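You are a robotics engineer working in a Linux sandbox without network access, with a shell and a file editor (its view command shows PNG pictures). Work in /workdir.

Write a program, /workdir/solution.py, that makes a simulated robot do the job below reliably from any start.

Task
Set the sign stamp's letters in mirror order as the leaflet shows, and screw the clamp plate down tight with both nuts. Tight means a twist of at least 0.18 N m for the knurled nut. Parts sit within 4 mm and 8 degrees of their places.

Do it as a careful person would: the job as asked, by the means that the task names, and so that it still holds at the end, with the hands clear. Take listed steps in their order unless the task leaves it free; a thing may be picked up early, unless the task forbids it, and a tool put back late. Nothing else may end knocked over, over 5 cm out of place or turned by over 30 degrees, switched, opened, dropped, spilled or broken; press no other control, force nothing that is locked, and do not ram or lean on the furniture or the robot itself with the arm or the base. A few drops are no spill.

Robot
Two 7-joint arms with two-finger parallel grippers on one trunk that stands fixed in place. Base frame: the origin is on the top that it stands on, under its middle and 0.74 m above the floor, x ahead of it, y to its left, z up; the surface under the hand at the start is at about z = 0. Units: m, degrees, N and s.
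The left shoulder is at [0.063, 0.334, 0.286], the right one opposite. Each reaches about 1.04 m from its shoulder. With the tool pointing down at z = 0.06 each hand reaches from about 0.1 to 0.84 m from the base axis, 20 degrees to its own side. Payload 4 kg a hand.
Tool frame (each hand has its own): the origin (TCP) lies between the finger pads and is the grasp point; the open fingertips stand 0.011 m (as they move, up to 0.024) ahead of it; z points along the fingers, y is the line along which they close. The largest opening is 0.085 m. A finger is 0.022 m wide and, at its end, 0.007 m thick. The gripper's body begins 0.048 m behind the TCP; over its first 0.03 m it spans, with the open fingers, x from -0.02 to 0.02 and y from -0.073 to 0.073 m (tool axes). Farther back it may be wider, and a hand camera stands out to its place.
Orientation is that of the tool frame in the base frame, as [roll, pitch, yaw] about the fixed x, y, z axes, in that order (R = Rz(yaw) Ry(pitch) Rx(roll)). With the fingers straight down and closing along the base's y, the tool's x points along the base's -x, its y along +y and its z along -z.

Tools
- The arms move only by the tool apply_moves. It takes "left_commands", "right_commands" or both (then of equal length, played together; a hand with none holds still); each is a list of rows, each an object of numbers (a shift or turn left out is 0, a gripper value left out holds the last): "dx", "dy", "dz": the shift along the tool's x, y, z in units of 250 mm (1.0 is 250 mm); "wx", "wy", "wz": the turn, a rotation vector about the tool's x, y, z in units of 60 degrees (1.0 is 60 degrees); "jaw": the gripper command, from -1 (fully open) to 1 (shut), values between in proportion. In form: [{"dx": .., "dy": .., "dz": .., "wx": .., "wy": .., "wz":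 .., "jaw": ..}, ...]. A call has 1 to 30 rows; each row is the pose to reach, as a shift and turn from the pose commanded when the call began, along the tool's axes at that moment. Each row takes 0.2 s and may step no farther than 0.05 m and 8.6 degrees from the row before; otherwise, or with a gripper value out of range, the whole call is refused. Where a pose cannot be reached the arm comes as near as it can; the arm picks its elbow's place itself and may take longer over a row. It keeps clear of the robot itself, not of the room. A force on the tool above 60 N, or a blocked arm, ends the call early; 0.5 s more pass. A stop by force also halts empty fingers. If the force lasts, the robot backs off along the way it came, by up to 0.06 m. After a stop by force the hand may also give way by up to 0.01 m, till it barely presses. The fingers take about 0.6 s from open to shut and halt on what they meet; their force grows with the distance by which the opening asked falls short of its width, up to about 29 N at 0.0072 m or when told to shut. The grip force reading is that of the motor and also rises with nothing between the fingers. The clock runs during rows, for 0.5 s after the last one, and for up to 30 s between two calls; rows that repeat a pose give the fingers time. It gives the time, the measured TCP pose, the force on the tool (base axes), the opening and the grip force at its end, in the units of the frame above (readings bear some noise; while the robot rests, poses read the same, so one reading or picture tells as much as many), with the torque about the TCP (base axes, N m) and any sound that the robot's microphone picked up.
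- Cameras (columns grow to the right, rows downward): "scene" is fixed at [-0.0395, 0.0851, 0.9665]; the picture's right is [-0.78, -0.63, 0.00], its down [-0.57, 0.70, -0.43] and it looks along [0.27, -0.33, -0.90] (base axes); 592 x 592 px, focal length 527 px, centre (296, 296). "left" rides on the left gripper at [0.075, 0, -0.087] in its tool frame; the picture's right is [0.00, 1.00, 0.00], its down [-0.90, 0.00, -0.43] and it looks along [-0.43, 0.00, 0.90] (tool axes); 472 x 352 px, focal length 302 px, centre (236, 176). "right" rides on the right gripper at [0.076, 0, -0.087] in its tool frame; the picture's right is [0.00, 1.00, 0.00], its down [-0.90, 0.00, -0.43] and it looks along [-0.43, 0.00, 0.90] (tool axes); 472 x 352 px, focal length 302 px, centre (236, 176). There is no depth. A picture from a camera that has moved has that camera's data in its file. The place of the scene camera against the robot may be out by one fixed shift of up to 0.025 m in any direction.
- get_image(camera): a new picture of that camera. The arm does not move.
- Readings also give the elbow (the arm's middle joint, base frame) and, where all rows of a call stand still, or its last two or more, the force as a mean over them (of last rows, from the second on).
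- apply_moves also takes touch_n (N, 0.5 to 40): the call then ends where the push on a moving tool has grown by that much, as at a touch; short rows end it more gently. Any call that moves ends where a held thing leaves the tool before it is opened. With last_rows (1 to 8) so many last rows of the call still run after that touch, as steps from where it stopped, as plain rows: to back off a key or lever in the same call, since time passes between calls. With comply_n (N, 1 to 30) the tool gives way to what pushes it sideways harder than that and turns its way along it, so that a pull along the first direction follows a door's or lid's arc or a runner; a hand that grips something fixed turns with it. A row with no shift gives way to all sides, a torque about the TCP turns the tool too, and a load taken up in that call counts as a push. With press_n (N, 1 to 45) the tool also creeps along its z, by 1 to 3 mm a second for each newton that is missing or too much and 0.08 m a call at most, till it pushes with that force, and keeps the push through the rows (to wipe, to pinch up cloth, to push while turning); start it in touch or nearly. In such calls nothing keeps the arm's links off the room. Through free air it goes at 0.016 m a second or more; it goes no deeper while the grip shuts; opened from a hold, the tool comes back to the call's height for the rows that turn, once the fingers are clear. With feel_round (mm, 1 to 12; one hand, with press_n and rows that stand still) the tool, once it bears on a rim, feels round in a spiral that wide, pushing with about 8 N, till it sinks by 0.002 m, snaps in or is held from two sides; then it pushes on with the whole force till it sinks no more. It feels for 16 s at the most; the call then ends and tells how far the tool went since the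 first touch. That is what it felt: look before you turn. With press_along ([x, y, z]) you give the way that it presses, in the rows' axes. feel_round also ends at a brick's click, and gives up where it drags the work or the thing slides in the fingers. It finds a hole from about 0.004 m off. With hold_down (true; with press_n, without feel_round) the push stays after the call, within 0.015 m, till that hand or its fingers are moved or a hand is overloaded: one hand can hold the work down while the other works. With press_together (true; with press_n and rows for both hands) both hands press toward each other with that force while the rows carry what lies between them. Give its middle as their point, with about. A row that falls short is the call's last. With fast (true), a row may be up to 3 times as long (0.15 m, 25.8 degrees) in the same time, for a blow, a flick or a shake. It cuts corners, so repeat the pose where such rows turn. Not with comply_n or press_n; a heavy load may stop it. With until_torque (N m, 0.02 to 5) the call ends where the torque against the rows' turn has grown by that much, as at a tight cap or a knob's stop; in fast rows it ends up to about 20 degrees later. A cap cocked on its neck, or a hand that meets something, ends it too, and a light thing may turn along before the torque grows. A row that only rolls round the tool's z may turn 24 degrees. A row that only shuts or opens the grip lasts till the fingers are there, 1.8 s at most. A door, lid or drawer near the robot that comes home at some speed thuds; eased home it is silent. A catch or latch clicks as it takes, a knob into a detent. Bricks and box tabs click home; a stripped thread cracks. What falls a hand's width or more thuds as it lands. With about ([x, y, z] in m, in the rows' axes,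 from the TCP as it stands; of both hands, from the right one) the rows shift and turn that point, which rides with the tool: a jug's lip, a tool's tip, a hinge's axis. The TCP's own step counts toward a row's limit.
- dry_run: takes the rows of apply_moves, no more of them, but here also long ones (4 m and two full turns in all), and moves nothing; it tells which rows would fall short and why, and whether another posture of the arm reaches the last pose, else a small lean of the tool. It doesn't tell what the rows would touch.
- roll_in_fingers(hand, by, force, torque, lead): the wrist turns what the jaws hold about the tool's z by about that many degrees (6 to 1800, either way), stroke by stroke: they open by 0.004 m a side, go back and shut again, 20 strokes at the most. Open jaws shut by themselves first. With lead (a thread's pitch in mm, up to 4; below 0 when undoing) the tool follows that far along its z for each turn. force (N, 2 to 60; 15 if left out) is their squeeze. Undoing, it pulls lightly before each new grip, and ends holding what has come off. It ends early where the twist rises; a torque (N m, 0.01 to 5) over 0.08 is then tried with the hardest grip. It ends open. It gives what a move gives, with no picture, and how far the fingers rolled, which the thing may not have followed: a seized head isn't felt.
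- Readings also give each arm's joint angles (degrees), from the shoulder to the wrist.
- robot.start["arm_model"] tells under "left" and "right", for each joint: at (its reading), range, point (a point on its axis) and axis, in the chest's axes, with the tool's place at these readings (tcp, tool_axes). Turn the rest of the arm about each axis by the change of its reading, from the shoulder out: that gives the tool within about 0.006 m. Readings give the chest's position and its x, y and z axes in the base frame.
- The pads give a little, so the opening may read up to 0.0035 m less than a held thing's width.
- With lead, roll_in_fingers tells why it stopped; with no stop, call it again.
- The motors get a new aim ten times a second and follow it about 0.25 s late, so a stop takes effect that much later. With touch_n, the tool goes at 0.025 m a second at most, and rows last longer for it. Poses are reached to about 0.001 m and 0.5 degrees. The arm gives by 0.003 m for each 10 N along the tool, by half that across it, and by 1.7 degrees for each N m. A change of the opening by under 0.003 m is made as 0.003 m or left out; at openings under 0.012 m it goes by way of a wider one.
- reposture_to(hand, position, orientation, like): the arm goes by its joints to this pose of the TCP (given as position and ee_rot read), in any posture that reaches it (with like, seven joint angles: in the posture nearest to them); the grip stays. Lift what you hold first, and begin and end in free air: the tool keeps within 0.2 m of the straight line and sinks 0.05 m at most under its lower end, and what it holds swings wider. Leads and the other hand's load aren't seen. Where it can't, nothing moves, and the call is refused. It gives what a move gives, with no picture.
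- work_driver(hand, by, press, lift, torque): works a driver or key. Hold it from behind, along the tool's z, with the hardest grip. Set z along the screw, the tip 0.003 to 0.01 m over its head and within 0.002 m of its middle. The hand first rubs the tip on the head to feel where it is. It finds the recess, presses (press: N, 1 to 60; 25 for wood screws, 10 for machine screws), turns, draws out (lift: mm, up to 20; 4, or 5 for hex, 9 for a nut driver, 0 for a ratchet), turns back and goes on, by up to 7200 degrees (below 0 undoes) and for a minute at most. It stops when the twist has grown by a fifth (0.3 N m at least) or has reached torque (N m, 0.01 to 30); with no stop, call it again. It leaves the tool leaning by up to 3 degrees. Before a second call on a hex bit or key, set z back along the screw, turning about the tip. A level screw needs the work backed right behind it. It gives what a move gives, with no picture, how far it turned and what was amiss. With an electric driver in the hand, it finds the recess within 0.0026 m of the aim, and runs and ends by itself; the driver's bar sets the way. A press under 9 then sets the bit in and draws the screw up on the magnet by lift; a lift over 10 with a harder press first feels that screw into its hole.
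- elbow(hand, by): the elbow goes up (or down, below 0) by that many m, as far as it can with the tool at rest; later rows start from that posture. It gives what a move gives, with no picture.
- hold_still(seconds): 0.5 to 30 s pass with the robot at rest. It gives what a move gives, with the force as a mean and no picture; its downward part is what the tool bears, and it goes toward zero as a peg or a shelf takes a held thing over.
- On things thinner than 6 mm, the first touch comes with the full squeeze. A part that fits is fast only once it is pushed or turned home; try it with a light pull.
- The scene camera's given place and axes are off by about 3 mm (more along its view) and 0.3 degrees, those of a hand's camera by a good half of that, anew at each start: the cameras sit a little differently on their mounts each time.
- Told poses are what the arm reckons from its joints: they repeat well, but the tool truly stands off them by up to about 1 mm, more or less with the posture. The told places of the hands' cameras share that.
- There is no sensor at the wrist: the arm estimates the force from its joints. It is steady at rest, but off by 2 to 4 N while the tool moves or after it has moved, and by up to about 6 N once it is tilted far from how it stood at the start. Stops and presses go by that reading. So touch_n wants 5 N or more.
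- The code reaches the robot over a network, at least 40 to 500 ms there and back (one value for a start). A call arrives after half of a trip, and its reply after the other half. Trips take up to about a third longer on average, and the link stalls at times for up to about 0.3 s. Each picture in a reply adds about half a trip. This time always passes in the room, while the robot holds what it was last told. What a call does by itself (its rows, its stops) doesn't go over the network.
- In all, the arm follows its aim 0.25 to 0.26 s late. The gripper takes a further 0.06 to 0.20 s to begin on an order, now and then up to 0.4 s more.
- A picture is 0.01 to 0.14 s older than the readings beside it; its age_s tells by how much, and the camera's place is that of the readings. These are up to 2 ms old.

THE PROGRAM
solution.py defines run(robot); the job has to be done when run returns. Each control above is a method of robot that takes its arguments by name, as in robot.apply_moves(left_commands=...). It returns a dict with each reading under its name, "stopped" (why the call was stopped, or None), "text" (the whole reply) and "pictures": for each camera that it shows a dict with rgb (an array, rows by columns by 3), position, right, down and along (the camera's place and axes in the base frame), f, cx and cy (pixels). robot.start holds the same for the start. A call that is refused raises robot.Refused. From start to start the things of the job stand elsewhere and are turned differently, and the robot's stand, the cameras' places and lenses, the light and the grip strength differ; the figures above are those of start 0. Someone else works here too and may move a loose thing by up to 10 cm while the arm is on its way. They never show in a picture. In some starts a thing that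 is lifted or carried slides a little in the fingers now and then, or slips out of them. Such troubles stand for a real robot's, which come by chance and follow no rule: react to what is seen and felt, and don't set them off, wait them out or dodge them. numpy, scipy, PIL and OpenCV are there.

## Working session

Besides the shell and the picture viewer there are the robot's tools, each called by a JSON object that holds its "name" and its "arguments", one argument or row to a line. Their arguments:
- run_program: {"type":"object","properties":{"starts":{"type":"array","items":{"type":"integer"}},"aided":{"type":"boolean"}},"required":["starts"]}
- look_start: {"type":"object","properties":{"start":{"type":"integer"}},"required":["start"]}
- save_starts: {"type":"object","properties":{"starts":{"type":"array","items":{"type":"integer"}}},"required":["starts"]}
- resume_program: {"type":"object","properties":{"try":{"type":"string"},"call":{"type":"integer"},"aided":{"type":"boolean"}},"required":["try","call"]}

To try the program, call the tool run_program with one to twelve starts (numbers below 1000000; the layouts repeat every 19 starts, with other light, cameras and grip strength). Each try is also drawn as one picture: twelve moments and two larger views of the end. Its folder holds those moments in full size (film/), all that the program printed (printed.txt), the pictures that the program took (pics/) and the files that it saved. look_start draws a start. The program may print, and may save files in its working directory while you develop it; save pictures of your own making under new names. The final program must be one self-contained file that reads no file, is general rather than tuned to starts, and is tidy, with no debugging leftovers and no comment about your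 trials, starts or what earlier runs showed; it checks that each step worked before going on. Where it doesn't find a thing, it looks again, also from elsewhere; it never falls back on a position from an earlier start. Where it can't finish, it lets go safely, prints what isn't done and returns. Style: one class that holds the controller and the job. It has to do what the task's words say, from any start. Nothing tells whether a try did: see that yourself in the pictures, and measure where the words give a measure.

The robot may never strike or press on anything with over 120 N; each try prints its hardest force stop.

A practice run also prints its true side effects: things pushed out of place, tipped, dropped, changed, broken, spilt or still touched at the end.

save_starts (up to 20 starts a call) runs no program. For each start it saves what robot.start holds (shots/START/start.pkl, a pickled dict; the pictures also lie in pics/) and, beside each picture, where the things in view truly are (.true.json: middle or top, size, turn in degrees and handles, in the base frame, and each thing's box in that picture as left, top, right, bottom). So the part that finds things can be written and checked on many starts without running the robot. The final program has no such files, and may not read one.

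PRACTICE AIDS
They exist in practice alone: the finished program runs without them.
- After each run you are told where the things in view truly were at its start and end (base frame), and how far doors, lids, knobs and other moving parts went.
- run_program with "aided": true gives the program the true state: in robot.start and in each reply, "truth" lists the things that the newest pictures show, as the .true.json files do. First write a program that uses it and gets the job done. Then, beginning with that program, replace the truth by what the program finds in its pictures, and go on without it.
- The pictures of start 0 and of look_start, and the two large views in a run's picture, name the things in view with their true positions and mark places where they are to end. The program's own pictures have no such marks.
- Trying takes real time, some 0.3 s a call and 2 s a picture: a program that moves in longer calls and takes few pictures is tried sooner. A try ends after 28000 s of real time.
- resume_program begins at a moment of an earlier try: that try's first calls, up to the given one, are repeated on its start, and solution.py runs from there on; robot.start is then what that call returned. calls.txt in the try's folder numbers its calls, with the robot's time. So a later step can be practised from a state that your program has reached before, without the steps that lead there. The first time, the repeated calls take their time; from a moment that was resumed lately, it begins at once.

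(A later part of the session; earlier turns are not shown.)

```bash
cd /workdir && cat src/35_find.py src/37_track.py
```

```text
    # ---------------------------------------------------------------- finding things

    @staticmethod
    def grid(middle, count, step):
        """A level square of points about a middle, with x along the columns and y along the rows."""
        offsets = (np.arange(count) - (count - 1) / 2) * step
        return np.stack(np.broadcast_arrays(offsets[None], offsets[:, None], 0.0), axis=-1) + middle

    def blobs(self, view, mask, height, least, most):
        """The patches of a mask, clear of known things, whose area at that height lies in a range: each one's middle and pixels."""
        _, labels, stats, middles = cv2.connectedComponentsWithStats(mask.astype(np.uint8))
        eye, hidden = self.eye(view), self.solids(self.known(state=("held", "set", "fixed")))
        for k in np.flatnonzero(stats[1:, 4] > 12) + 1:
            point = self.on_level(view, middles[k] + 0.5, height)
            depth = (point - eye[:3, 3]) @ eye[:3, 2]
            area = stats[k, 4] * depth ** 3 / (view.focal ** 2 * (eye[2, 3] - height))
            if least < area < most and depth < 0.6 and self.in_sight(view, self.grid(point, 2, 0.013), hidden).all():
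                yield point, labels == k

    def share(self, view, mask, points, hidden=()):
        """The share of the points in sight that a mask covers; zero if most are out of sight."""
        seen = self.in_sight(view, points, hidden)
        return self.sample(mask, self.project(view, points[seen])[None]).mean() if seen.mean() > 0.4 else 0.0

    def table_round(self, view, pose, radius):
        return self.share(view, view.table, carry(pose, np.c_[circle(radius, 40), np.full(40, radius - 0.018)]))

    def glyph_bank(self):
        """Each glyph at each turn: its name and turn, where its stamp stands from its middle of area, and a small picture."""
        if self.bank is None:
            names, offsets, pictures = [], [], []
            for glyph, yaw in itertools.product(GLYPHS, range(0, 360, 5)):
                rings = [ring @ turn("z", yaw)[:2, :2].T for ring in self.glyph_rings(glyph)]
                fine = cv2.fillPoly(np.zeros((256, 256), np.uint8), [np.int32(ring / PATCH_STEP * 8 + 128) for ring in rings], 255)
                middle = np.argwhere(fine).mean(axis=0)[::-1]
                fine = cv2.getRectSubPix(fine, (256, 256), tuple(middle.tolist()))
                picture = cv2.GaussianBlur(cv2.resize(fine, (32, 32), interpolation=cv2.INTER_AREA).astype(float), (0, 0), 0.8)
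                names.append((glyph, yaw))
                offsets.append((127.5 - middle) * PATCH_STEP / 8)
                pictures.append(unit(picture.ravel() - picture.mean()))
            self.bank = names, np.array(offsets), np.array(pictures)
        return self.bank

    def likeness(self, view, glyph, pose):
        """How well the red in a picture agrees with a raised glyph on a stamp at this pose, from -1 to 1."""
        pixels = self.project(view, carry(pose, [[0, 0, STAMP_TOP]]))[0]
        half = int(0.0135 / self.pixel_size(view, pose[:3, 3] + STAMP_TOP * pose[:3, 2])) + 1
        corner = np.round(pixels) - half

        def drawn(rings, height):
            rings = [self.project(view, carry(pose, np.c_[ring, np.full(len(ring), height)])) for ring in rings]
            return cv2.fillPoly(np.zeros((8 * half, 8 * half), np.uint8), [np.int32((ring - corner) * 64 - 8) for ring in rings], 1, shift=4)

        fine = np.max([drawn(self.glyph_rings(glyph), height) for height in np.linspace(STAMP_BODY, STAMP_TOP, 4)], axis=0)
        face = drawn([oblong(STAMP_WIDTH + 0.001, STAMP_DEPTH + 0.001)], STAMP_TOP - 0.001)[2::4, 2::4] > 0
        wanted = cv2.GaussianBlur(cv2.resize(fine.astype(float), (2 * half, 2 * half), interpolation=cv2.INTER_AREA), (0, 0), 0.7)[face]
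        seen = self.sample(view.redness, self.grid(np.r_[corner + half, 0], 2 * half, 1)[..., :2])[face]
        return float(unit(wanted - wanted.mean()) @ unit(seen - seen.mean()))

    def stamps_in(self, view):
        """The stamps that stand on the table in a picture."""
        names, offsets, pictures = self.glyph_bank()
        for point, pixels in self.blobs(view, view.redness > 0.13, STAMP_TOP - 0.001, 3e-5, 3.6e-4):
            redness = view.redness * cv2.dilate(pixels.astype(np.uint8), np.ones((5, 5)))
            for _ in range(2):
                points = self.grid(point, 32, PATCH_STEP)
                patch = self.sample(redness, self.project(view, points))
                point = np.average(points.reshape(-1, 3), axis=0, weights=patch.ravel() + 1e-9)
            scores = pictures @ unit(patch.ravel() - patch.mean())
            rounds = scores.reshape(len(GLYPHS), -1)
            peaks = np.flatnonzero((rounds == ndimage.maximum_filter1d(rounds, 9, mode="wrap")) & (rounds > max(0.72, scores.max() - 0.07)))
            peaks = [k for k in peaks[np.argsort(-scores[peaks])] if names[k][0] not in SAME_UPSIDE_DOWN or names[k][1] < 180]
            readings = []
            for k in peaks[:5]:
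                stamp = self.sighting(view, "stamp", flat(*point[:2] + offsets[k], names[k][1]), level(0.001, 4), (2.5, 1.5), names[k][0])
                readings.append((self.likeness(view, stamp.glyph, stamp.pose), stamp))
            like, stamp = max(readings, key=lambda reading: reading[0] + 0.2 * reading[1].support, default=(0, None))
            if like > 0.8 and stamp.support > 0.65 and self.table_round(view, stamp.pose, 0.034) > 0.25:
                yield stamp

    def nuts_in(self, view):
        """The nuts that lie on the table in a picture."""
        brass = ndimage.binary_fill_holes(cv2.morphologyEx(np.uint8(view.brass | view.glare), cv2.MORPH_CLOSE, np.ones((3, 3))))
        for point, pixels in self.blobs(view, brass, 0.7 * NUT_THICK, 2.5e-4, 1.1e-3):
            reach = 0.003 / self.pixel_size(view, point)
            nut = self.sighting(view, "nut", shift(*point[:2]), level(0.003, 0), (reach, reach / 2 + 1, 1.5))
            if nut.support > 0.6 and self.table_round(view, nut.pose, 0.024) > 0.4 and (view.redness[pixels] > 0.35).mean() < 0.1:
                yield nut

    def sighting(self, view, kind, guess, spread, reaches, glyph=None, others=()):
        """A thing as a picture shows it near a guessed pose."""
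        thing = SimpleNamespace(kind=kind, glyph=glyph, state="loose", blur=self.pixel_size(view, guess[:3, 3]), seen_in=view.number)
        thing.pose, thing.support, thing.evidence = self.fit([view], thing, guess, spread, reaches, others)
        return thing

    def cover(self, view, boxes, window=None):
        """The pixels that boxes cover, in a picture or in a window (left, top, size) on it."""
        corner, size = (window[:2], (window[2],) * 2) if window else ((0, 0), view.size[::-1])
        mask = np.zeros(size, np.uint8)
        for corners in corners_of(boxes):
            pixels = np.clip(self.project(view, corners) - corner - 0.5, -2000, 2000)
            cv2.fillConvexPoly(mask, cv2.convexHull(np.int32(pixels * 8)), 1, shift=3)
        return mask

    @staticmethod
    def middle(kind, pose):
        return pose[:3, 3] + MIDDLE[kind] * pose[:3, 2]

    @staticmethod
    def settled(kind, pose, floor=0.0):
        """The pose shifted up or down till the part rests on a floor."""
        boxes = OPAQUE[kind] + [GLYPH_BOX] if kind == "stamp" else SOLIDS[kind]
        return shift(z=floor - corners_of([(pose @ part, half) for part, half in boxes])[..., 2].min()) @ pose

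    def floors(self, view, pixel):
        """The heights of the tops that a thing seen at this pixel may rest on."""
        heights, least = {0.0}, 0.0
        for pose, half in self.solids(self.known("plate") + self.known(state=("set", "fixed"))):
            top = round(pose[2, 3] + half[2] - 0.001, 3)
            outside = max(abs(carry(inv(pose), [self.on_level(view, pixel, top + 0.01)])[0, :2]) - half[:2])
            if top < 0.06 and half[0] > 0.005 and outside < 0.008:
                heights.add(top)
                least = max(least, top * (outside < -0.012))
        return [height for height in heights if height >= least]

    def votes_for(self, view, kind, known):
        """Maps that speak for and against a kind of part and its glyph; they are silent on the fingers and on known things."""
        red = view.redness > 0.13
        own = view.wood | red if kind == "stamp" else ndimage.binary_closing(view.brass, np.ones((5, 5)))
        unsure = ~own & (view.paper if kind == "stamp" else view.glare)
        known = [thing for thing in known if thing.kind not in ("bed", "plate", "leaflet")]
        free = cv2.dilate(self.cover(view, view.fingers + self.solids(known)), np.ones((3, 3))) == 0
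        return np.float32([2.0 * own - 1 + unsure, 3.0 * red - 0.7]) * free

    def best_shift(self, view, votes, kind, pose, reach):
        """Shifts a part's shape over the votes by up to reach pixels; gives the best sum, the shape's area and the shift."""
        middle = self.middle(kind, pose)
        half = int(0.036 / self.pixel_size(view, middle))
        left, top = np.int32(self.project(view, middle)) - half
        window = (left, top, 2 * half)
        shapes = [self.cover(view, [(pose @ part, size) for part, size in OPAQUE[kind]], window)]
        if kind == "stamp":
            facing = pose[:3, 2] @ (self.eye(view)[:3, 3] - middle) > STAMP_BODY - MIDDLE[kind]
            shapes.append(self.cover(view, [(pose @ GLYPH_BOX[0], GLYPH_BOX[1])], window) & (1 if facing else 1 - shapes[0]))
        pixels = self.grid(np.array([left + half, top + half, 0]), 2 * (half + reach), 1)[..., :2]
        sums = sum(cv2.matchTemplate(self.sample(layer, pixels), np.float32(shape), cv2.TM_CCORR) for layer, shape in zip(votes, shapes))
        _, best, _, place = cv2.minMaxLoc(sums)
        return best, max(shapes[0].sum(), 1), np.subtract(place, reach)

    def rough_poses(self, view, votes, kind, pixel):
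        """The dozen ways of lying that suit a patch of a picture best."""
        guesses = []
        for floor, (lie, period) in itertools.product(self.floors(view, pixel), LIES[kind]):
            lying = self.settled(kind, lie, floor)
            height = self.middle(kind, lying)[2]
            for yaw in range(0, period, 12):
                pose = turn("z", yaw) @ lying
                point = self.on_level(view, pixel, height)
                pose = shift(*point - self.middle(kind, pose)) @ pose
                score, _, step = self.best_shift(view, votes, kind, pose, int(0.012 / self.pixel_size(view, point)))
                guesses.append((score, shift(*self.on_level(view, pixel + step, height) - point) @ pose))
        return [pose for _, pose in sorted(guesses, key=lambda guess: -guess[0])[:12]]

    def read_stray(self, kind, guess, sights, free):
        """A part fitted to sights (a view, its votes and the patch's area); it rests level unless it is free to lean."""
        thing, views = SimpleNamespace(kind=kind, glyph=None, state="loose", blur=SHARP, sights=sights), [sight[0] for sight in sights]
        middle, thing.seen_in = self.middle(kind, guess), views[0].number
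        size = self.pixel_size(views[0], middle)
        spread = [0.002, 0.002, 0.003, 12, 12, 6] if free else level(0.002, 6)
        thing.pose, thing.support, thing.evidence = self.fit(views, thing, guess, spread, (0.003 / size + 1, 0.002 / size + 1, 2, 1.5), about=shift(*middle))
        sums = [(*self.best_shift(view, votes, kind, thing.pose, 1)[:2], area) for view, votes, area in sights]
        thing.filled = np.mean([score / max(covered, area) for score, covered, area in sums])
        thing.merit = thing.support + 1.5 * thing.filled - 0.06 * free - 0.15 * (thing.pose[2, 2] < -0.8)
        return thing

    def crossing(self, first, point, second, other):
        """The point on one camera's ray through a point that is nearest to another's ray; the point itself if the rays hardly differ."""
        eyes = self.eye(first)[:3, 3], self.eye(second)[:3, 3]
        rays = np.array([unit(point - eyes[0]), -unit(other - eyes[1])])
        return eyes[0] + rays[0] * np.linalg.lstsq(rays.T, eyes[1] - eyes[0], rcond=None)[0][0] if rays[0] @ rays[1] > -0.975 else point

    def strays_in(self, view, kind, known, earlier):
        """Stamps or nuts that lie anyhow, as after a fall. One that was seen earlier is fitted to those pictures too."""
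        votes, backdrop = self.votes_for(view, kind, known), self.solids([self.leaflet] if self.leaflet else [])
        _, _, stats, middles = cv2.connectedComponentsWithStats(np.uint8(ndimage.binary_opening(votes[0] > 0.5, np.ones((3, 3)))))
        for area, pixel in zip(stats[1:, 4], middles[1:] + 0.5):
            point = self.on_level(view, pixel, 0.02)
            size = self.pixel_size(view, point)
            if not (1.5e-4 < area * size ** 2 < 4e-3 and size < 0.0014 and self.in_sight(view, point[None], backdrop, 0.014 / size)[0]):
                continue
            sight, guesses = (view, votes, area), self.rough_poses(view, votes, kind, pixel)
            thing = max((self.read_stray(kind, pose, [sight], free) for pose in guesses for free in (False, True)), key=lambda thing: thing.merit)
            for old in earlier:
                there = self.middle(kind, old.pose)
                if old.kind == kind and norm(self.project(view, there) - pixel) * size < 0.022:
                    starts = [thing.pose, *guesses, shift(*self.middle(kind, thing.pose) - there) @ old.pose]
                    starts = [shift(*self.crossing(view, self.middle(kind, pose), old.sights[0][0], there) - self.middle(kind, pose)) @ pose for pose in starts]
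                    both = max((self.read_stray(kind, pose, [sight, *old.sights[:2]], True) for pose in (*starts, old.pose)), key=lambda thing: thing.merit)
                    thing = both if both.support > max(0.62, thing.support - 0.25) else thing
            if thing.support > 0.7 - 0.08 * (len(thing.sights) > 1) and thing.filled > 0.35:
                yield thing

    def best_place(self, view, kind):
        """Where a large part's pattern suits a picture best, and how well, from 0 to 1."""
        height, colours, oblongs = PATTERNS[kind]
        points = self.grid((0.3, 0, height), 330, 0.004)
        votes = sum(weight * getattr(view, colour) for colour, weight in colours.items()) - 1.0 * view.table
        votes = self.sample(votes, self.project(view, points))
        best = (0.0, np.eye(4))
        for yaw in range(-180, 180 if kind == "leaflet" else 0, 4):
            x, y, _ = np.moveaxis(abs(self.grid((0, 0, 0), 121, 0.004) @ turn("z", yaw)[:3, :3] - np.array(oblongs)[:, None, None, 3:] * [0, 1, 0]), -1, 0)
            kernel = sum(weight * (x[k] < length / 2) * (y[k] < width / 2) for k, (weight, length, width, _) in enumerate(oblongs))
            inside, around = (cv2.filter2D(votes, -1, np.float32(part / part.sum()), borderType=cv2.BORDER_CONSTANT) for part in (kernel > 0, kernel < 0))
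            scores = np.sqrt(inside.clip(min=0) * (-around).clip(min=0))
            if kind == "leaflet":
                scores *= points @ turn("z", yaw)[:3, 1] > 0.25  # it faces the robot
            if scores.max() > best[0]:
                best = (float(scores.max()), flat(*points[np.unravel_index(scores.argmax(), scores.shape)][:2], yaw))
        return best

    def slab_in(self, view, kind):
        """The bed or the plate, if a picture shows enough of it; its y axis points away from the robot."""
        score, pose = self.best_place(view, kind)
        if score < 0.3:
            return None
        reach = 0.006 / self.pixel_size(view, pose[:3, 3])
        slab = self.sighting(view, kind, pose @ shift(z=PLATE_ON_REST * (kind == "plate")), level(0.005, 3), (reach, reach * 0.6, 3, 2, 2))
        ends = carry(slab.pose, [(x, y, 0.01) for x in (-0.06, 0.06, -0.115, 0.115) for y in (-0.02, 0.02)])
        return slab if slab.support > 0.55 and self.in_sight(view, ends).sum() >= 6 else None

    # ---------------------------------------------------------------- keeping track of the table

    def known(self, kind=None, state=("loose",), glyph=None):
        return [thing for thing in self.things if thing.state in state and kind in (None, thing.kind) and glyph in (None, thing.glyph)]

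    def chart(self, view, margin=2):
        """Marks as free the air through which a picture shows the bare table, and measures the distances to all the rest."""
        bare = cv2.erode(view.table.astype(np.uint8), np.ones((2 * margin + 1,) * 2))
        self.seen_free |= self.sample(bare, self.project(view, MAP_POINTS).reshape(-1, MAP_SHAPE[2], 2)).reshape(MAP_SHAPE) > 0.5
        floor = MAP_POINTS[:, :, 0]
        for pose, half in self.solids([thing for thing in self.known(state=("loose", "fixed")) if thing is not self.leaflet]) + [MAST_BOX]:
            self.explained |= np.all(abs((floor - pose[:3, 3] * [1, 1, 0]) @ pose[:3, :3]) < half + 0.018, axis=-1)
        for x, y, _ in (*SHOULDER.values(), (0, 0, 0)):
            self.explained |= norm(floor[..., :2] - (x, y), axis=-1) < 0.1
        if self.leaflet:
            x, y, _ = np.moveaxis(carry(inv(self.leaflet.pose), floor), -1, 0)
            slope = (abs(x) < LEAFLET_WIDTH / 2 + 0.02) & (y > -0.03) & (y < WALL_BEHIND)
        else:
            slope = False
        table = ndimage.binary_opening(self.seen_free[..., 0], np.ones((3, 3)))
        corners = np.vstack([np.argwhere(table), (np.array(self.roomy) - MAP_CORNER[:2]) / MAP_CELL])
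        over_table = cv2.fillConvexPoly(np.zeros(MAP_SHAPE[:2], np.uint8), cv2.convexHull(np.int32(corners[:, ::-1])), 1) > 0
        lowest = np.where(self.seen_free.any(axis=2), self.seen_free.argmax(axis=2), MAP_SHAPE[2])
        lowest[over_table] = lowest[over_table].clip(max=round(TALLEST / MAP_CELL))
        lowest[self.explained | slope] = 0
        taken = np.arange(MAP_SHAPE[2]) < lowest[..., None]
        self.clutter = np.where(taken, 0.5 - ndimage.distance_transform_edt(taken), ndimage.distance_transform_edt(~taken) - 0.5) * MAP_CELL

    def note_leaflet(self, view):
        if self.leaflet is None or (self.leaflet.support < 0.85 and not self.calibrated):
            score, pose = self.best_place(view, "leaflet")
            if score > (self.leaflet.support if self.leaflet else 0.5):
                self.leaflet = self.replace(self.leaflet, SimpleNamespace(kind="leaflet", glyph=None, state="fixed", pose=pose, support=score))

    def replace(self, old, new):
        if old is not None:
            old.state = "gone"
        if new is not None:
            self.things.append(new)
        return new

    def note_slabs(self, view):
        """Looks for the bed and the plate if their places aren't known."""
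        if self.bed is None:
            self.bed = self.replace(None, self.slab_in(view, "bed"))
            if self.bed:
                self.bed.state = "fixed"
        if self.plate is None:
            self.plate = self.replace(None, self.slab_in(view, "plate"))
            if self.plate and not self.known("rest", ("fixed",)):
                self.things.append(SimpleNamespace(kind="rest", glyph=None, state="fixed", pose=self.plate.pose @ shift(z=-PLATE_ON_REST)))

    def note_loose(self, view):
        """Brings the loose things up to date: new ones are added, missing ones struck off, and sharper sightings replace older ones."""
        found = [*self.stamps_in(view), *self.nuts_in(view)]
        for thing in self.known():
            twins = [new for new in found if new.kind == thing.kind and apart(new.pose, thing.pose) < 0.016]
            found = [new for new in found if not any(new is twin for twin in twins)]
            inside = np.vstack([carry(pose, np.c_[circle(0.4, 6), np.zeros(6)] * half) for pose, half in self.solids([thing])])
            near = self.pixel_size(view, thing.pose[:3, 3]) < SHARP and self.in_sight(view, inside).mean() > 0.5
            if twins:
                if twins[0].blur < max(thing.blur, SHARP) or apart(twins[0].pose, thing.pose) > 0.008:
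                    vars(thing).update(vars(twins[0]))
            elif thing.kind != "plate" and self.share(view, view.table, inside) > 0.7:
                thing.state = "gone"
            elif near:
                again = self.sighting(view, thing.kind, thing.pose, [0.004, 0.004, 0, 0, 0, 3], (9, 6, 4, 2, 1.5), thing.glyph)
                if again.support > 0.65 and again.evidence > 30:
                    vars(thing).update(vars(again))
        self.things += found

    def observe(self, hand):
        view = self.look(hand)
        self.note_leaflet(view)
        self.note_slabs(view)
        self.note_loose(view)
        self.chart(view)
        return view

    def lookouts(self, hand, scatter):
        """Poses, in clear air, from which a hand overlooks its side of the table; scatter moves them about."""
        balls = self.hand_balls(FULL_OPENING)
        for bearing, radius in LOOKOUTS:
            bearing, roll = np.array([bearing, 0]) + scatter * self.random.uniform(-1, 1, 2) * [20, 100]
            for shrink, height in itertools.product((1, 0.8, 0.6, 0.4), (0.27 - 0.05 * scatter, CRUISE)):
                pose = self.from_polar(hand, [SIDE[hand] * bearing, max(radius * shrink, 0.1), height, roll, 0, 0])[0]
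                pose = pose @ shift(z=-WRIST_TO_TCP) @ turn("y", 12) @ shift(z=WRIST_TO_TCP)
                if self.attainable(hand, pose[None]) and self.gaps(hand, [pose], balls)[0] > 0.015:
                    yield pose
                    break

    def survey(self, enough=lambda: False, scatter=0):
        """Looks over the table with each empty hand, till it has seen enough."""
        for hand in sorted(SIDE, key=lambda hand: hand in self.parked):
            for pose in self.lookouts(hand, scatter) if self.held[hand] is None else ():
                if enough():
                    return
                if self.travel(hand, pose, FULL_OPENING):
                    self.observe(hand)

    def search(self, wanted, name):
        """Gives what wanted() finds among the known things, after looking for it from more and more places if need be."""
        for scatter in (0, 1, 1):
            if not wanted():
                self.survey(wanted, scatter)
        if not wanted():
            raise RuntimeError(f"{name} cannot be found")
        return wanted()

    def calibrate(self, hand):
        """Measures how a hand's camera sits on its mount, from pictures of the bed at several rolls."""
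        balls, views = self.hand_balls(FULL_OPENING), []
        polar = self.to_polar(hand, shift(*self.search(lambda: self.bed, "the type bed").pose[:2, 3], 0.17) @ DOWN)
        polar[1], first = np.clip(polar[1], 0.25, 0.66), 1 if self.to_polar(hand, self.tool(hand))[3] > 0 else -1
        for roll in (110, 0, -110):
            for polar[3] in first * (roll + np.array([0, 25, -25, 50, -50])):
                pose = self.from_polar(hand, polar)
                if self.gaps(hand, pose, balls)[0] > 0.011 and self.travel(hand, pose[0], FULL_OPENING):
                    self.raise_elbow(hand, 0.03)
                    views.append(self.observe(hand))
                    break
        if len(views) > 1:
            others, mount = self.solids(self.known(state=("set",))), self.mount[hand]
            pose, support, _ = self.fit(views, self.bed, self.bed.pose, level(0.005, 3), (8, 6, 4, 3, 2, 2, 1.5, 1.5), others, calibrate=True)
            if support > 0.6:
                self.bed.pose = pose
                self.calibrated.add(hand)
                return
            self.mount[hand] = mount
            self.bed = self.replace(self.bed, None)

    def get_ready(self):
        """Gets to know the table, and the mounts of both cameras."""
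        for hand in SIDE:
            self.roomy += list(carry(self.tool(hand), self.hand_balls(FULL_OPENING)[:, :3])[:, :2])
        for camera, picture in self.robot.start["pictures"].items():
            view = self.view_of(camera, picture)
            if camera in SIDE:
                self.note_leaflet(view)
            self.chart(view, 2 if camera in SIDE else 14)
        for hand in SIDE:
            self.lift(hand, max(CRUISE - self.tool(hand)[2, 3], 0))
        self.survey()
        for hand in ("right", "left") * 3:
            if hand not in self.calibrated:
                self.calibrate(hand)
        if not self.calibrated:
            raise RuntimeError("the type bed cannot be measured")
```

```bash
cd /workdir && cat src/40_grasp.py src/50_job.py
```

```text
    # ---------------------------------------------------------------- taking things and putting them down

    @staticmethod
    def grip(height, spin, tilt=0.0, aside=0.0):
        """A thing's pose in the tool frame when the middle of the pads lies at this height on it."""
        return inv(shift(aside, 0, height) @ turn("z", spin) @ turn("y", tilt) @ DOWN @ shift(z=-0.012))

    def grips(self, thing, fitting):
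        """The grips on a thing: those that suit its place on the bed, or else all that will serve to move it."""
        if thing.kind == "plate":
            return [self.grip(0.0, spin) for spin in (0, 180)]
        if thing.kind == "nut":
            tilts = (0,) if fitting else (0, 20, -20, 35, -35, 50, -50)
            return [self.grip(0.0145 + 0.00004 * abs(tilt), spin, tilt) for spin in range(0, 360, 30) for tilt in tilts]
        if fitting:
            return [self.grip(0.029, spin, aside=0.004) for spin in (0, 180)]
        return [self.grip(0.029, spin, tilt) for spin in (0, 90, 180, 270) for tilt in (0, 20, -20, 35, -35, 50, -50)]

    @staticmethod
    def width(kind, grip):
        """How wide a thing is between the pads."""
        if kind == "stamp":
            return STAMP_DEPTH if abs(grip[1, 1]) > 0.7 else STAMP_WIDTH
        return PLATE_WIDTH if kind == "plate" else 2 * NUT_RADIUS - 0.001

    def room(self, hand, pose, back, balls, ignore):
        """The least gap on a straight move between a tool pose and another; negative if the arm cannot make it."""
        poses = self.line(back, pose, 0.012)
        return self.gaps(hand, poses, balls, ignore).min() if self.attainable(hand, np.array([back, *poses])) else -1.0

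    def ways(self, thing, place=None):
        """The ways of taking a thing, each with its cost; with a place on the bed, only those that get it there."""
        flips = (0, 180) if place is not None and thing.glyph in SAME_UPSIDE_DOWN else (0,)
        on_bed = [self.bed, *self.known(state=("set",))]
        for hand, flip, grip in itertools.product(sorted(self.calibrated), flips, self.grips(thing, place is not None)):
            grasp = thing.pose @ turn("z", flip) @ inv(grip)
            hover, opening = grasp @ shift(z=-HOVER[thing.kind]), min(self.width(thing.kind, grip) + 0.014, FULL_OPENING)
            if any(hand == barred[0] and self.alike(hover, barred[1]) for barred in self.barred):
                continue
            balls = self.hand_balls(opening)
            gap = self.room(hand, grasp, hover, balls, [thing, *self.known("rest", ("fixed",))] if thing.kind == "plate" else [thing])
            if place is not None and thing.kind != "nut" and gap > 0:
                goal = self.bed.pose @ place @ inv(grip)
                gap = min(gap, self.room(hand, goal, shift(z=0.07) @ goal, balls, [thing, *on_bed]))
            if gap > (0.002 if place is not None and thing.kind != "plate" else 0.0):
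                step = to_vector(inv(self.tool(hand)) @ hover)
                cost = norm(step[:3]) + norm(step[3:]) / 600 + 0.3 * (hand in self.parked) + 0.1 * self.cramped(hand)
                cost += lean_of(grasp @ DOWN) / 100 + 0.3 * (grasp[2, 0] < -0.1) + 100 * max(0.008 - gap, 0)
                cost += 2 * (thing.kind == "nut" and self.cramped(hand)) - 9 * self.in_view(hand, thing, hover)
                yield SimpleNamespace(thing=thing, hand=hand, grip=grip, flip=flip, grasp=grasp, hover=hover, opening=opening, cost=cost)

    @staticmethod
    def alike(first, second):
        step = to_vector(inv(first) @ second)
        return norm(step[:3]) < 0.012 and norm(step[3:]) < 16

    def in_view(self, hand, thing, hover):
        """Whether the hand stands at this hover and has just seen the thing from there."""
        return self.latest is not None and thing.seen_in == self.latest.number and self.alike(self.tool(hand), hover)

    def holds(self, hand):
        """Whether the hand still has its load; a lost one is struck off, to be sought again."""
        load = self.held[hand]
        if load is not None and abs(self.opening(hand) - self.width(load.kind, load.grip)) > 0.006:
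            load.state, self.held[hand] = "gone", None
            if load is self.plate:
                self.plate = None
        return self.held[hand] is not None

    def take(self, way):
        """Goes down from the hover, shuts the fingers on the thing and comes back with it."""
        hand, thing = way.hand, way.thing
        self.straight(hand, way.grasp @ shift(z=-0.04), opening=way.opening)
        self.straight(hand, way.grasp, stride=0.004, touch_n=TOUCH + 2)
        if norm(self.tool(hand)[:3, 3] - way.grasp[:3, 3]) < 0.003:
            thing.grip = inv(self.tool(hand)) @ thing.pose @ turn("z", way.flip)
            thing.grip[1, :3], thing.grip[1, 3] = way.grip[1, :3], 0.0
            thing.grip[:3, :3] = way.grip[:3, :3]
            self.set_jaw(hand, 0.0)
            thing.state, thing.hand, self.held[hand] = "held", hand, thing
            if not self.holds(hand):
                self.set_jaw(hand, way.opening)
        self.straight(hand, way.grasp @ shift(z=-0.012), stride=0.006)
        self.straight(hand, way.hover, stride=0.015)
        return self.holds(hand)

    def fetch(self, kind, glyph, place):
        """Gets a thing into a hand, in a grip that suits its place on the bed, by way of a clear spot if need be. Gives the hand."""
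        self.barred = []
        for _ in range(24):
            things = self.search(lambda: self.known(kind, glyph=glyph), f"the {glyph + ' ' if glyph else ''}{kind}")
            ways = [way for thing in things for way in self.ways(thing, place)]
            direct = bool(ways)
            way = min(ways or (way for thing in things for way in self.ways(thing)), key=lambda way: way.cost, default=None)
            if way is None:
                for thing in things:
                    self.forget(thing)
                self.barred = []
            elif not self.in_view(way.hand, way.thing, way.hover):
                if not self.travel(way.hand, way.hover, way.opening, way.grasp) or self.observe(way.hand).number != way.thing.seen_in:
                    self.barred.append((way.hand, way.hover))
            elif self.take(way):
                if direct:
                    return way.hand
                self.put_aside(way.hand, place)
        raise RuntimeError(f"the {glyph + ' ' if glyph else ''}{kind} cannot be taken")

    def forget(self, thing):
        thing.state = "gone"
        if thing is self.plate:
            self.plate = None

    def measure_grip(self, view, hand):
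        """Finds from a picture how the load really sits in the fingers, where it may have slid or swung."""
        load, tool = self.held[hand], self.tool(hand)
        closing, pads = abs(load.grip[1, :3]), shift(z=0.012)
        slid, swung = (np.r_[0.002 - 0.0015 * closing, 0.3 + swing * closing] for swing in (0.2, 3))
        pose, support, _ = self.fit([view], load, tool @ load.grip, slid, (6, 4, 2.5, 1.5))
        moves = itertools.product((0, -0.005, 0.005), (0, 0.005, 0.01), (0, -10, 10, -22, 22))
        for x, z, swing in moves if support < 0.7 else [(0, 0, 0)]:
            guess = tool @ pads @ shift(x, 0, z) @ turn("y", swing) @ inv(pads) @ load.grip
            other, its_support, _ = self.fit([view], load, guess, swung, (8, 5, 3, 2, 1.5))
            if its_support > support + 0.05:
                pose, support = other, its_support
        if support > 0.45:
            load.grip = inv(tool) @ pose
        return support > 0.45

    def lower(self, hand, pose, beyond=0.001):
        """Lowers the load to a pose till it touches; gives how far above the pose it stayed."""
        load = self.held[hand]
        goal = pose @ inv(load.grip)
        self.straight(hand, shift(z=-beyond) @ goal, stride=0.003, touch_n=TOUCH)
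        return self.tool(hand)[2, 3] - goal[2, 3]

    def let_go(self, hand, play=0.007):
        """Opens the fingers a little and backs away along them."""
        load = self.held[hand]
        load.pose, load.state, self.held[hand] = self.pose_of(load), "loose", None
        self.set_jaw(hand, min(self.width(load.kind, load.grip) + play, FULL_OPENING))
        start = self.tool(hand)
        self.straight(hand, start @ shift(z=-0.03), stride=0.008)
        self.straight(hand, start @ shift(z=-HOVER[load.kind]))

    def clear_spots(self, hand, place):
        """Poses for the load on the bare table, nearest first, from which it could be taken on to its place."""
        load, here = self.held[hand], self.tool(hand)
        balls = np.vstack([self.hand_balls(self.width(load.kind, load.grip) + 0.014), self.load_balls(load.kind, load.grip)])
        bare = ndimage.binary_erosion(self.seen_free[..., 0], np.ones((7, 7) if load.kind != "plate" else (21, 21)))
        spots = MAP_POINTS[::2, ::2, 0][bare[::2, ::2]] * [1, 1, 0]
        for spot in spots[np.argsort(norm(spots - here[:3, 3], axis=1) + 0.5 * norm(spots - (self.bed or load).pose[:3, 3], axis=1))]:
            if all(apart(shift(*spot), thing.pose) > 0.07 for thing in self.known()):
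                for spin in (0, 45, -45, 90, -90, 180):
                    pose = flat(*spot[:2], yaw_of(self.pose_of(load)) + spin)
                    goal, there = pose @ inv(load.grip), SimpleNamespace(**dict(vars(load), pose=pose, state="loose"))
                    if self.room(hand, goal, goal @ shift(z=-0.06), balls, ()) > 0.01 and (place is None or any(self.ways(there, place))):
                        yield pose
                        break

    def put_aside(self, hand, place=None):
        """Stands the load upright on a clear spot of the table."""
        for pose in itertools.islice(self.clear_spots(hand, place), 6):
            load = self.held[hand]
            goal = pose @ inv(load.grip)
            arrived = self.travel(hand, shift(z=0.06) @ goal, onward=goal)
            if not self.holds(hand):
                return
            if arrived:
                self.measure_grip(self.observe(hand), hand)
                if all(apart(pose, thing.pose) > 0.06 for thing in self.known()):
                    self.straight(hand, shift(z=0.025) @ pose @ inv(load.grip))
                    self.lower(hand, pose, 0.003)
                    if self.holds(hand):
                        self.let_go(hand, 0.012)
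                        self.observe(hand)
                    return
        raise RuntimeError(f"there is no clear spot for the {self.held[hand].kind}")

    # ---------------------------------------------------------------- the job

    def measure_bed(self, view):
        """Finds the bed in a picture, where it stood or elsewhere."""
        others = [solid for thing in self.known(state=("held", "set")) for solid in self.opaque(thing)]
        pose, support, _ = self.fit([view], self.bed, self.bed.pose, level(0.002, 1), (5, 3, 2, 1.5), others)
        if support < 0.55:
            found = self.slab_in(view, "bed")
            if found is None:
                return False
            pose = min((found.pose, found.pose @ turn("z", 180)), key=lambda pose: abs(wrap(yaw_of(pose) - yaw_of(self.bed.pose))))
        self.bed.pose = pose
        return True

    def bring(self, hand, place, height, aside=0.0):
        """Carries the load to just above its place on the bed, and measures both from there."""
        load = self.held[hand]
        for _ in range(4):
            goal = self.bed.pose @ place @ inv(load.grip)
            hover = self.bed.pose @ shift(0, aside, height) @ place @ inv(load.grip)
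            if not self.travel(hand, hover, onward=goal) or not self.holds(hand):
                if not self.holds(hand):
                    return False
                continue
            view = self.look(hand)
            if not self.measure_grip(view, hand):
                return False
            if not self.measure_bed(view):
                self.lift(hand, 0.12)
                if not self.measure_bed(self.look(hand)):
                    return False
            elif self.alike(self.bed.pose @ place @ inv(load.grip), goal):
                return True
        return False

    def feel_in(self, hand, width):
        """Feels round with the load, which bears on a rim, till it sinks."""
        self.play(hand, [self.aim[hand]] * 2, press_n=8.0, feel_round=width)

    def seat_stamp(self, hand, y, index):
        """Lowers the held stamp into its row beside the last one, slides it up to that, and lets go."""
        stamp, packed = self.held[hand], shift((index + 0.5) * STAMP_WIDTH - POCKET_LENGTH / 2, y, POCKET_FLOOR)
        for gap in (0.0018, 0.0028, 0.001):
            place = shift(gap) @ packed
            if not self.bring(hand, place, 0.052):
                return False
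            self.straight(hand, shift(z=0.042) @ self.bed.pose @ place @ inv(stamp.grip), stride=0.005)
            above = self.lower(hand, self.bed.pose @ place)
            if 0.0025 < above < 0.021 and self.holds(hand):
                self.feel_in(hand, 2)
                above = (inv(self.bed.pose @ place) @ self.pose_of(stamp))[2, 3]
            if not self.holds(hand):
                return False
            if above < 0.0025:
                now = inv(self.bed.pose) @ self.pose_of(stamp)
                slide = self.bed.pose[:3, 0] * (packed[0, 3] - now[0, 3]) * (index < 5) + [0, 0, max(0.0004 - above, 0)]
                self.straight(hand, shift(*slide) @ self.tool(hand), stride=0.001, touch_n=TOUCH)
                self.let_go(hand)
                return self.check_set(hand, stamp, packed if index < 5 else place)
            self.straight(hand, shift(z=0.052 - above) @ self.tool(hand), stride=0.01)
        return False

    def check_set(self, hand, thing, place):
        """Looks whether a thing that was let go sits in its place, and notes it as set there if so."""
        thing.state, thing.place = "set", place
        view = self.look(hand)
        self.measure_bed(view)
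        others = [solid for other in self.known(state=("set",)) if other is not thing for solid in self.opaque(other)]
        pose, support, _ = self.fit([view], thing, self.pose_of(thing), [0.002, 0.001, 0.0005, 0.5, 0.5, 2], (6, 4, 2, 1.5), others)
        off = to_vector(inv(self.pose_of(thing)) @ pose)
        self.trace("check", thing.kind, thing.glyph, support, off * [1e3, 1e3, 1e3, 1, 1, 1])
        return True

    def opaque(self, thing):
        return [(self.pose_of(thing) @ pose, half) for pose, half in OPAQUE[thing.kind]]

    def set_stamp(self, glyph, y, index):
        place = shift((index - 2.5) * PITCH, y, POCKET_FLOOR)
        for _ in range(5):
            hand = self.fetch("stamp", glyph, place)
            if self.seat_stamp(hand, y, index):
                return
            if self.holds(hand):
                self.put_aside(hand, place)
        raise RuntimeError(f"the {glyph} stamp does not go in")

    def seat_plate(self, hand):
        """Lowers the held plate over the stamps and the studs, and lets go."""
        plate, place = self.held[hand], shift(z=PLATE_ON_BED)
        for _ in range(3):
            side = np.sign(carry(inv(self.bed.pose), [self.tool(hand)[:3, 3]])[0, 1] + 1e-9)
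            if not self.bring(hand, place, 0.075, 0.07 * side):
                return False
            self.straight(hand, shift(z=0.065) @ self.bed.pose @ place @ inv(plate.grip))
            self.straight(hand, shift(z=0.036) @ self.bed.pose @ place @ inv(plate.grip), stride=0.008)
            above = self.lower(hand, self.bed.pose @ place)
            for _ in range(2):
                if above > 0.0025 and self.holds(hand):
                    self.feel_in(hand, 2)
                    above = (inv(self.bed.pose @ place) @ self.pose_of(plate))[2, 3]
            if not self.holds(hand):
                return False
            if above < 0.0025:
                self.let_go(hand)
                return self.check_set(hand, plate, place)
            self.straight(hand, shift(z=0.075 - above) @ self.tool(hand), stride=0.01)
        return False

    def set_plate(self):
        place = shift(z=PLATE_ON_BED)
        for _ in range(4):
            plate = self.search(lambda: self.plate, "the clamp plate")
            if abs(wrap(yaw_of(plate.pose) - yaw_of(self.bed.pose))) > 90:
                plate.pose = plate.pose @ turn("z", 180)
            hand = self.fetch("plate", None, place)
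            if self.seat_plate(hand):
                return
            if self.holds(hand):
                self.put_aside(hand, place)
        raise RuntimeError("the clamp plate does not go on")

    def station(self, hand, x):
        """The tool's pose half way through a stroke on the nut at x, rolled so that the hand has the most room."""
        balls, on_bed = self.hand_balls(NUT_OPENING), [self.bed, *self.known(state=("set",))]
        height = NUT_SEAT + 0.003 + self.fingertip(2 * NUT_RADIUS)
        polar, options = self.to_polar(hand, self.bed.pose @ shift(x, 0, height) @ DOWN), []
        for polar[3] in (0, 30, -30, 60, -60, 90, -90):
            pose = self.from_polar(hand, polar)[0]
            options.append((self.gaps(hand, pose @ turn("z", np.linspace(-80, 80, 9)), balls, on_bed).min().clip(max=0.015), pose))
        return max(options, key=lambda option: option[0])[1]

    def roll(self, hand, pose, opening=None, **options):
        """Goes to a pose that differs mostly by a roll: all else is made good first, since a pure roll may go faster."""
        angle = yaw_of(inv(self.aim[hand]) @ pose)
        rest = angle - np.clip(angle, -6, 6)
        poses = [*self.line(self.aim[hand], pose @ turn("z", -rest), 0.008),
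                 *pose @ turn("z", np.linspace(-rest, 0, int(np.ceil(abs(rest) / 22)) + 1)[1:])]
        return self.play(hand, poses, opening, **options)

    def stroke(self, hand, start):
        """Grips the nut on its stud, turns it by one stroke and lets go; gives the widths between the pads before and after."""
        self.roll(hand, start, NUT_OPENING)
        self.play(hand, [start, start], 0.0)
        before = self.opening(hand)
        if abs(before - 2 * NUT_RADIUS) < 0.005:
            self.roll(hand, start @ turn("z", STROKE), until_torque=0.9)
        after = self.opening(hand)
        self.set_jaw(hand, NUT_OPENING)
        return before, after

    def tighten(self, hand, station):
        """Turns a nut till it stands fast and the pads, at their full squeeze, ride up over its knurls.

        That takes about twice the twist that is asked for. A stroke begins on the flats where the last one ended,
        and its length brings the pads onto a ridge if the nut does not follow.
        """
        angle, rises = -STROKE / 2, 0
        for count in range(32):
            before, after = self.stroke(hand, station @ turn("z", angle))
            self.trace("stroke", count, angle, before * 1e3, after * 1e3, ((self.tool(hand) - station)[:3, 3] * 1e3).round(1), self.state[hand + "_joint angles"][2])
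            rises += after - before > 0.0009
            if rises == 2 or abs(after - 2 * NUT_RADIUS) > 0.005:
                break
            angle += STROKE + KNURL / 4 * (after > 2 * NUT_RADIUS - 0.0014)
            angle = (angle + (STROKE + KNURL) / 2) % KNURL - (STROKE + KNURL) / 2
        return rises == 2

    def screw_nut(self, hand, x):
        """Sets the held nut on a stud and turns it down till it is tight."""
        nut = self.held[hand]
        yaw = yaw_of(inv(self.bed.pose) @ self.station(hand, x) @ turn("z", -60) @ nut.grip)
        place = flat(x, 0, yaw, NUT_SEAT)
        if not self.bring(hand, place, 0.045):
            return False
        self.straight(hand, shift(z=0.018) @ self.bed.pose @ place @ inv(nut.grip), stride=0.008)
        above = self.lower(hand, self.bed.pose @ place, -0.004)
        self.trace("nut touch", above)
        if above > 0.009 and self.holds(hand):
            self.feel_in(hand, 3)
        self.roll(hand, self.aim[hand] @ turn("z", 120), press_n=5.0)
        above = (inv(self.bed.pose @ place) @ self.pose_of(nut))[2, 3]
        self.trace("nut started", above)
        if above > 0.009 or not self.holds(hand):
            self.lift(hand, 0.04, stride=0.01)
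            return False
        nut.state, nut.place, self.held[hand] = "set", place, None
        self.set_jaw(hand, NUT_OPENING)
        nut.tight = self.tighten(hand, self.station(hand, x))
        self.lift(hand, HOVER["nut"], stride=0.015)
        return self.check_set(hand, nut, place)

    def set_nut(self, x):
        place = shift(x, 0, PLATE_ON_BED + PLATE_THICK)
        for _ in range(4):
            hand = self.fetch("nut", None, place)
            if self.screw_nut(hand, x):
                return
            if self.holds(hand):
                self.put_aside(hand, place)
        raise RuntimeError("a nut does not go on")

    def do_job(self):
        self.get_ready()
        for y, glyphs in ROWS:
            for index, glyph in enumerate(glyphs):
                self.set_stamp(glyph, y, index)
        self.set_plate()
        for x in (-STUD_X, STUD_X):
            self.set_nut(x)
        for hand in SIDE:
            if hand not in self.parked:
                self.park(hand)

    def trace(self, *words):
        pass


def run(robot):
    SignStamp(robot).do_job()
```

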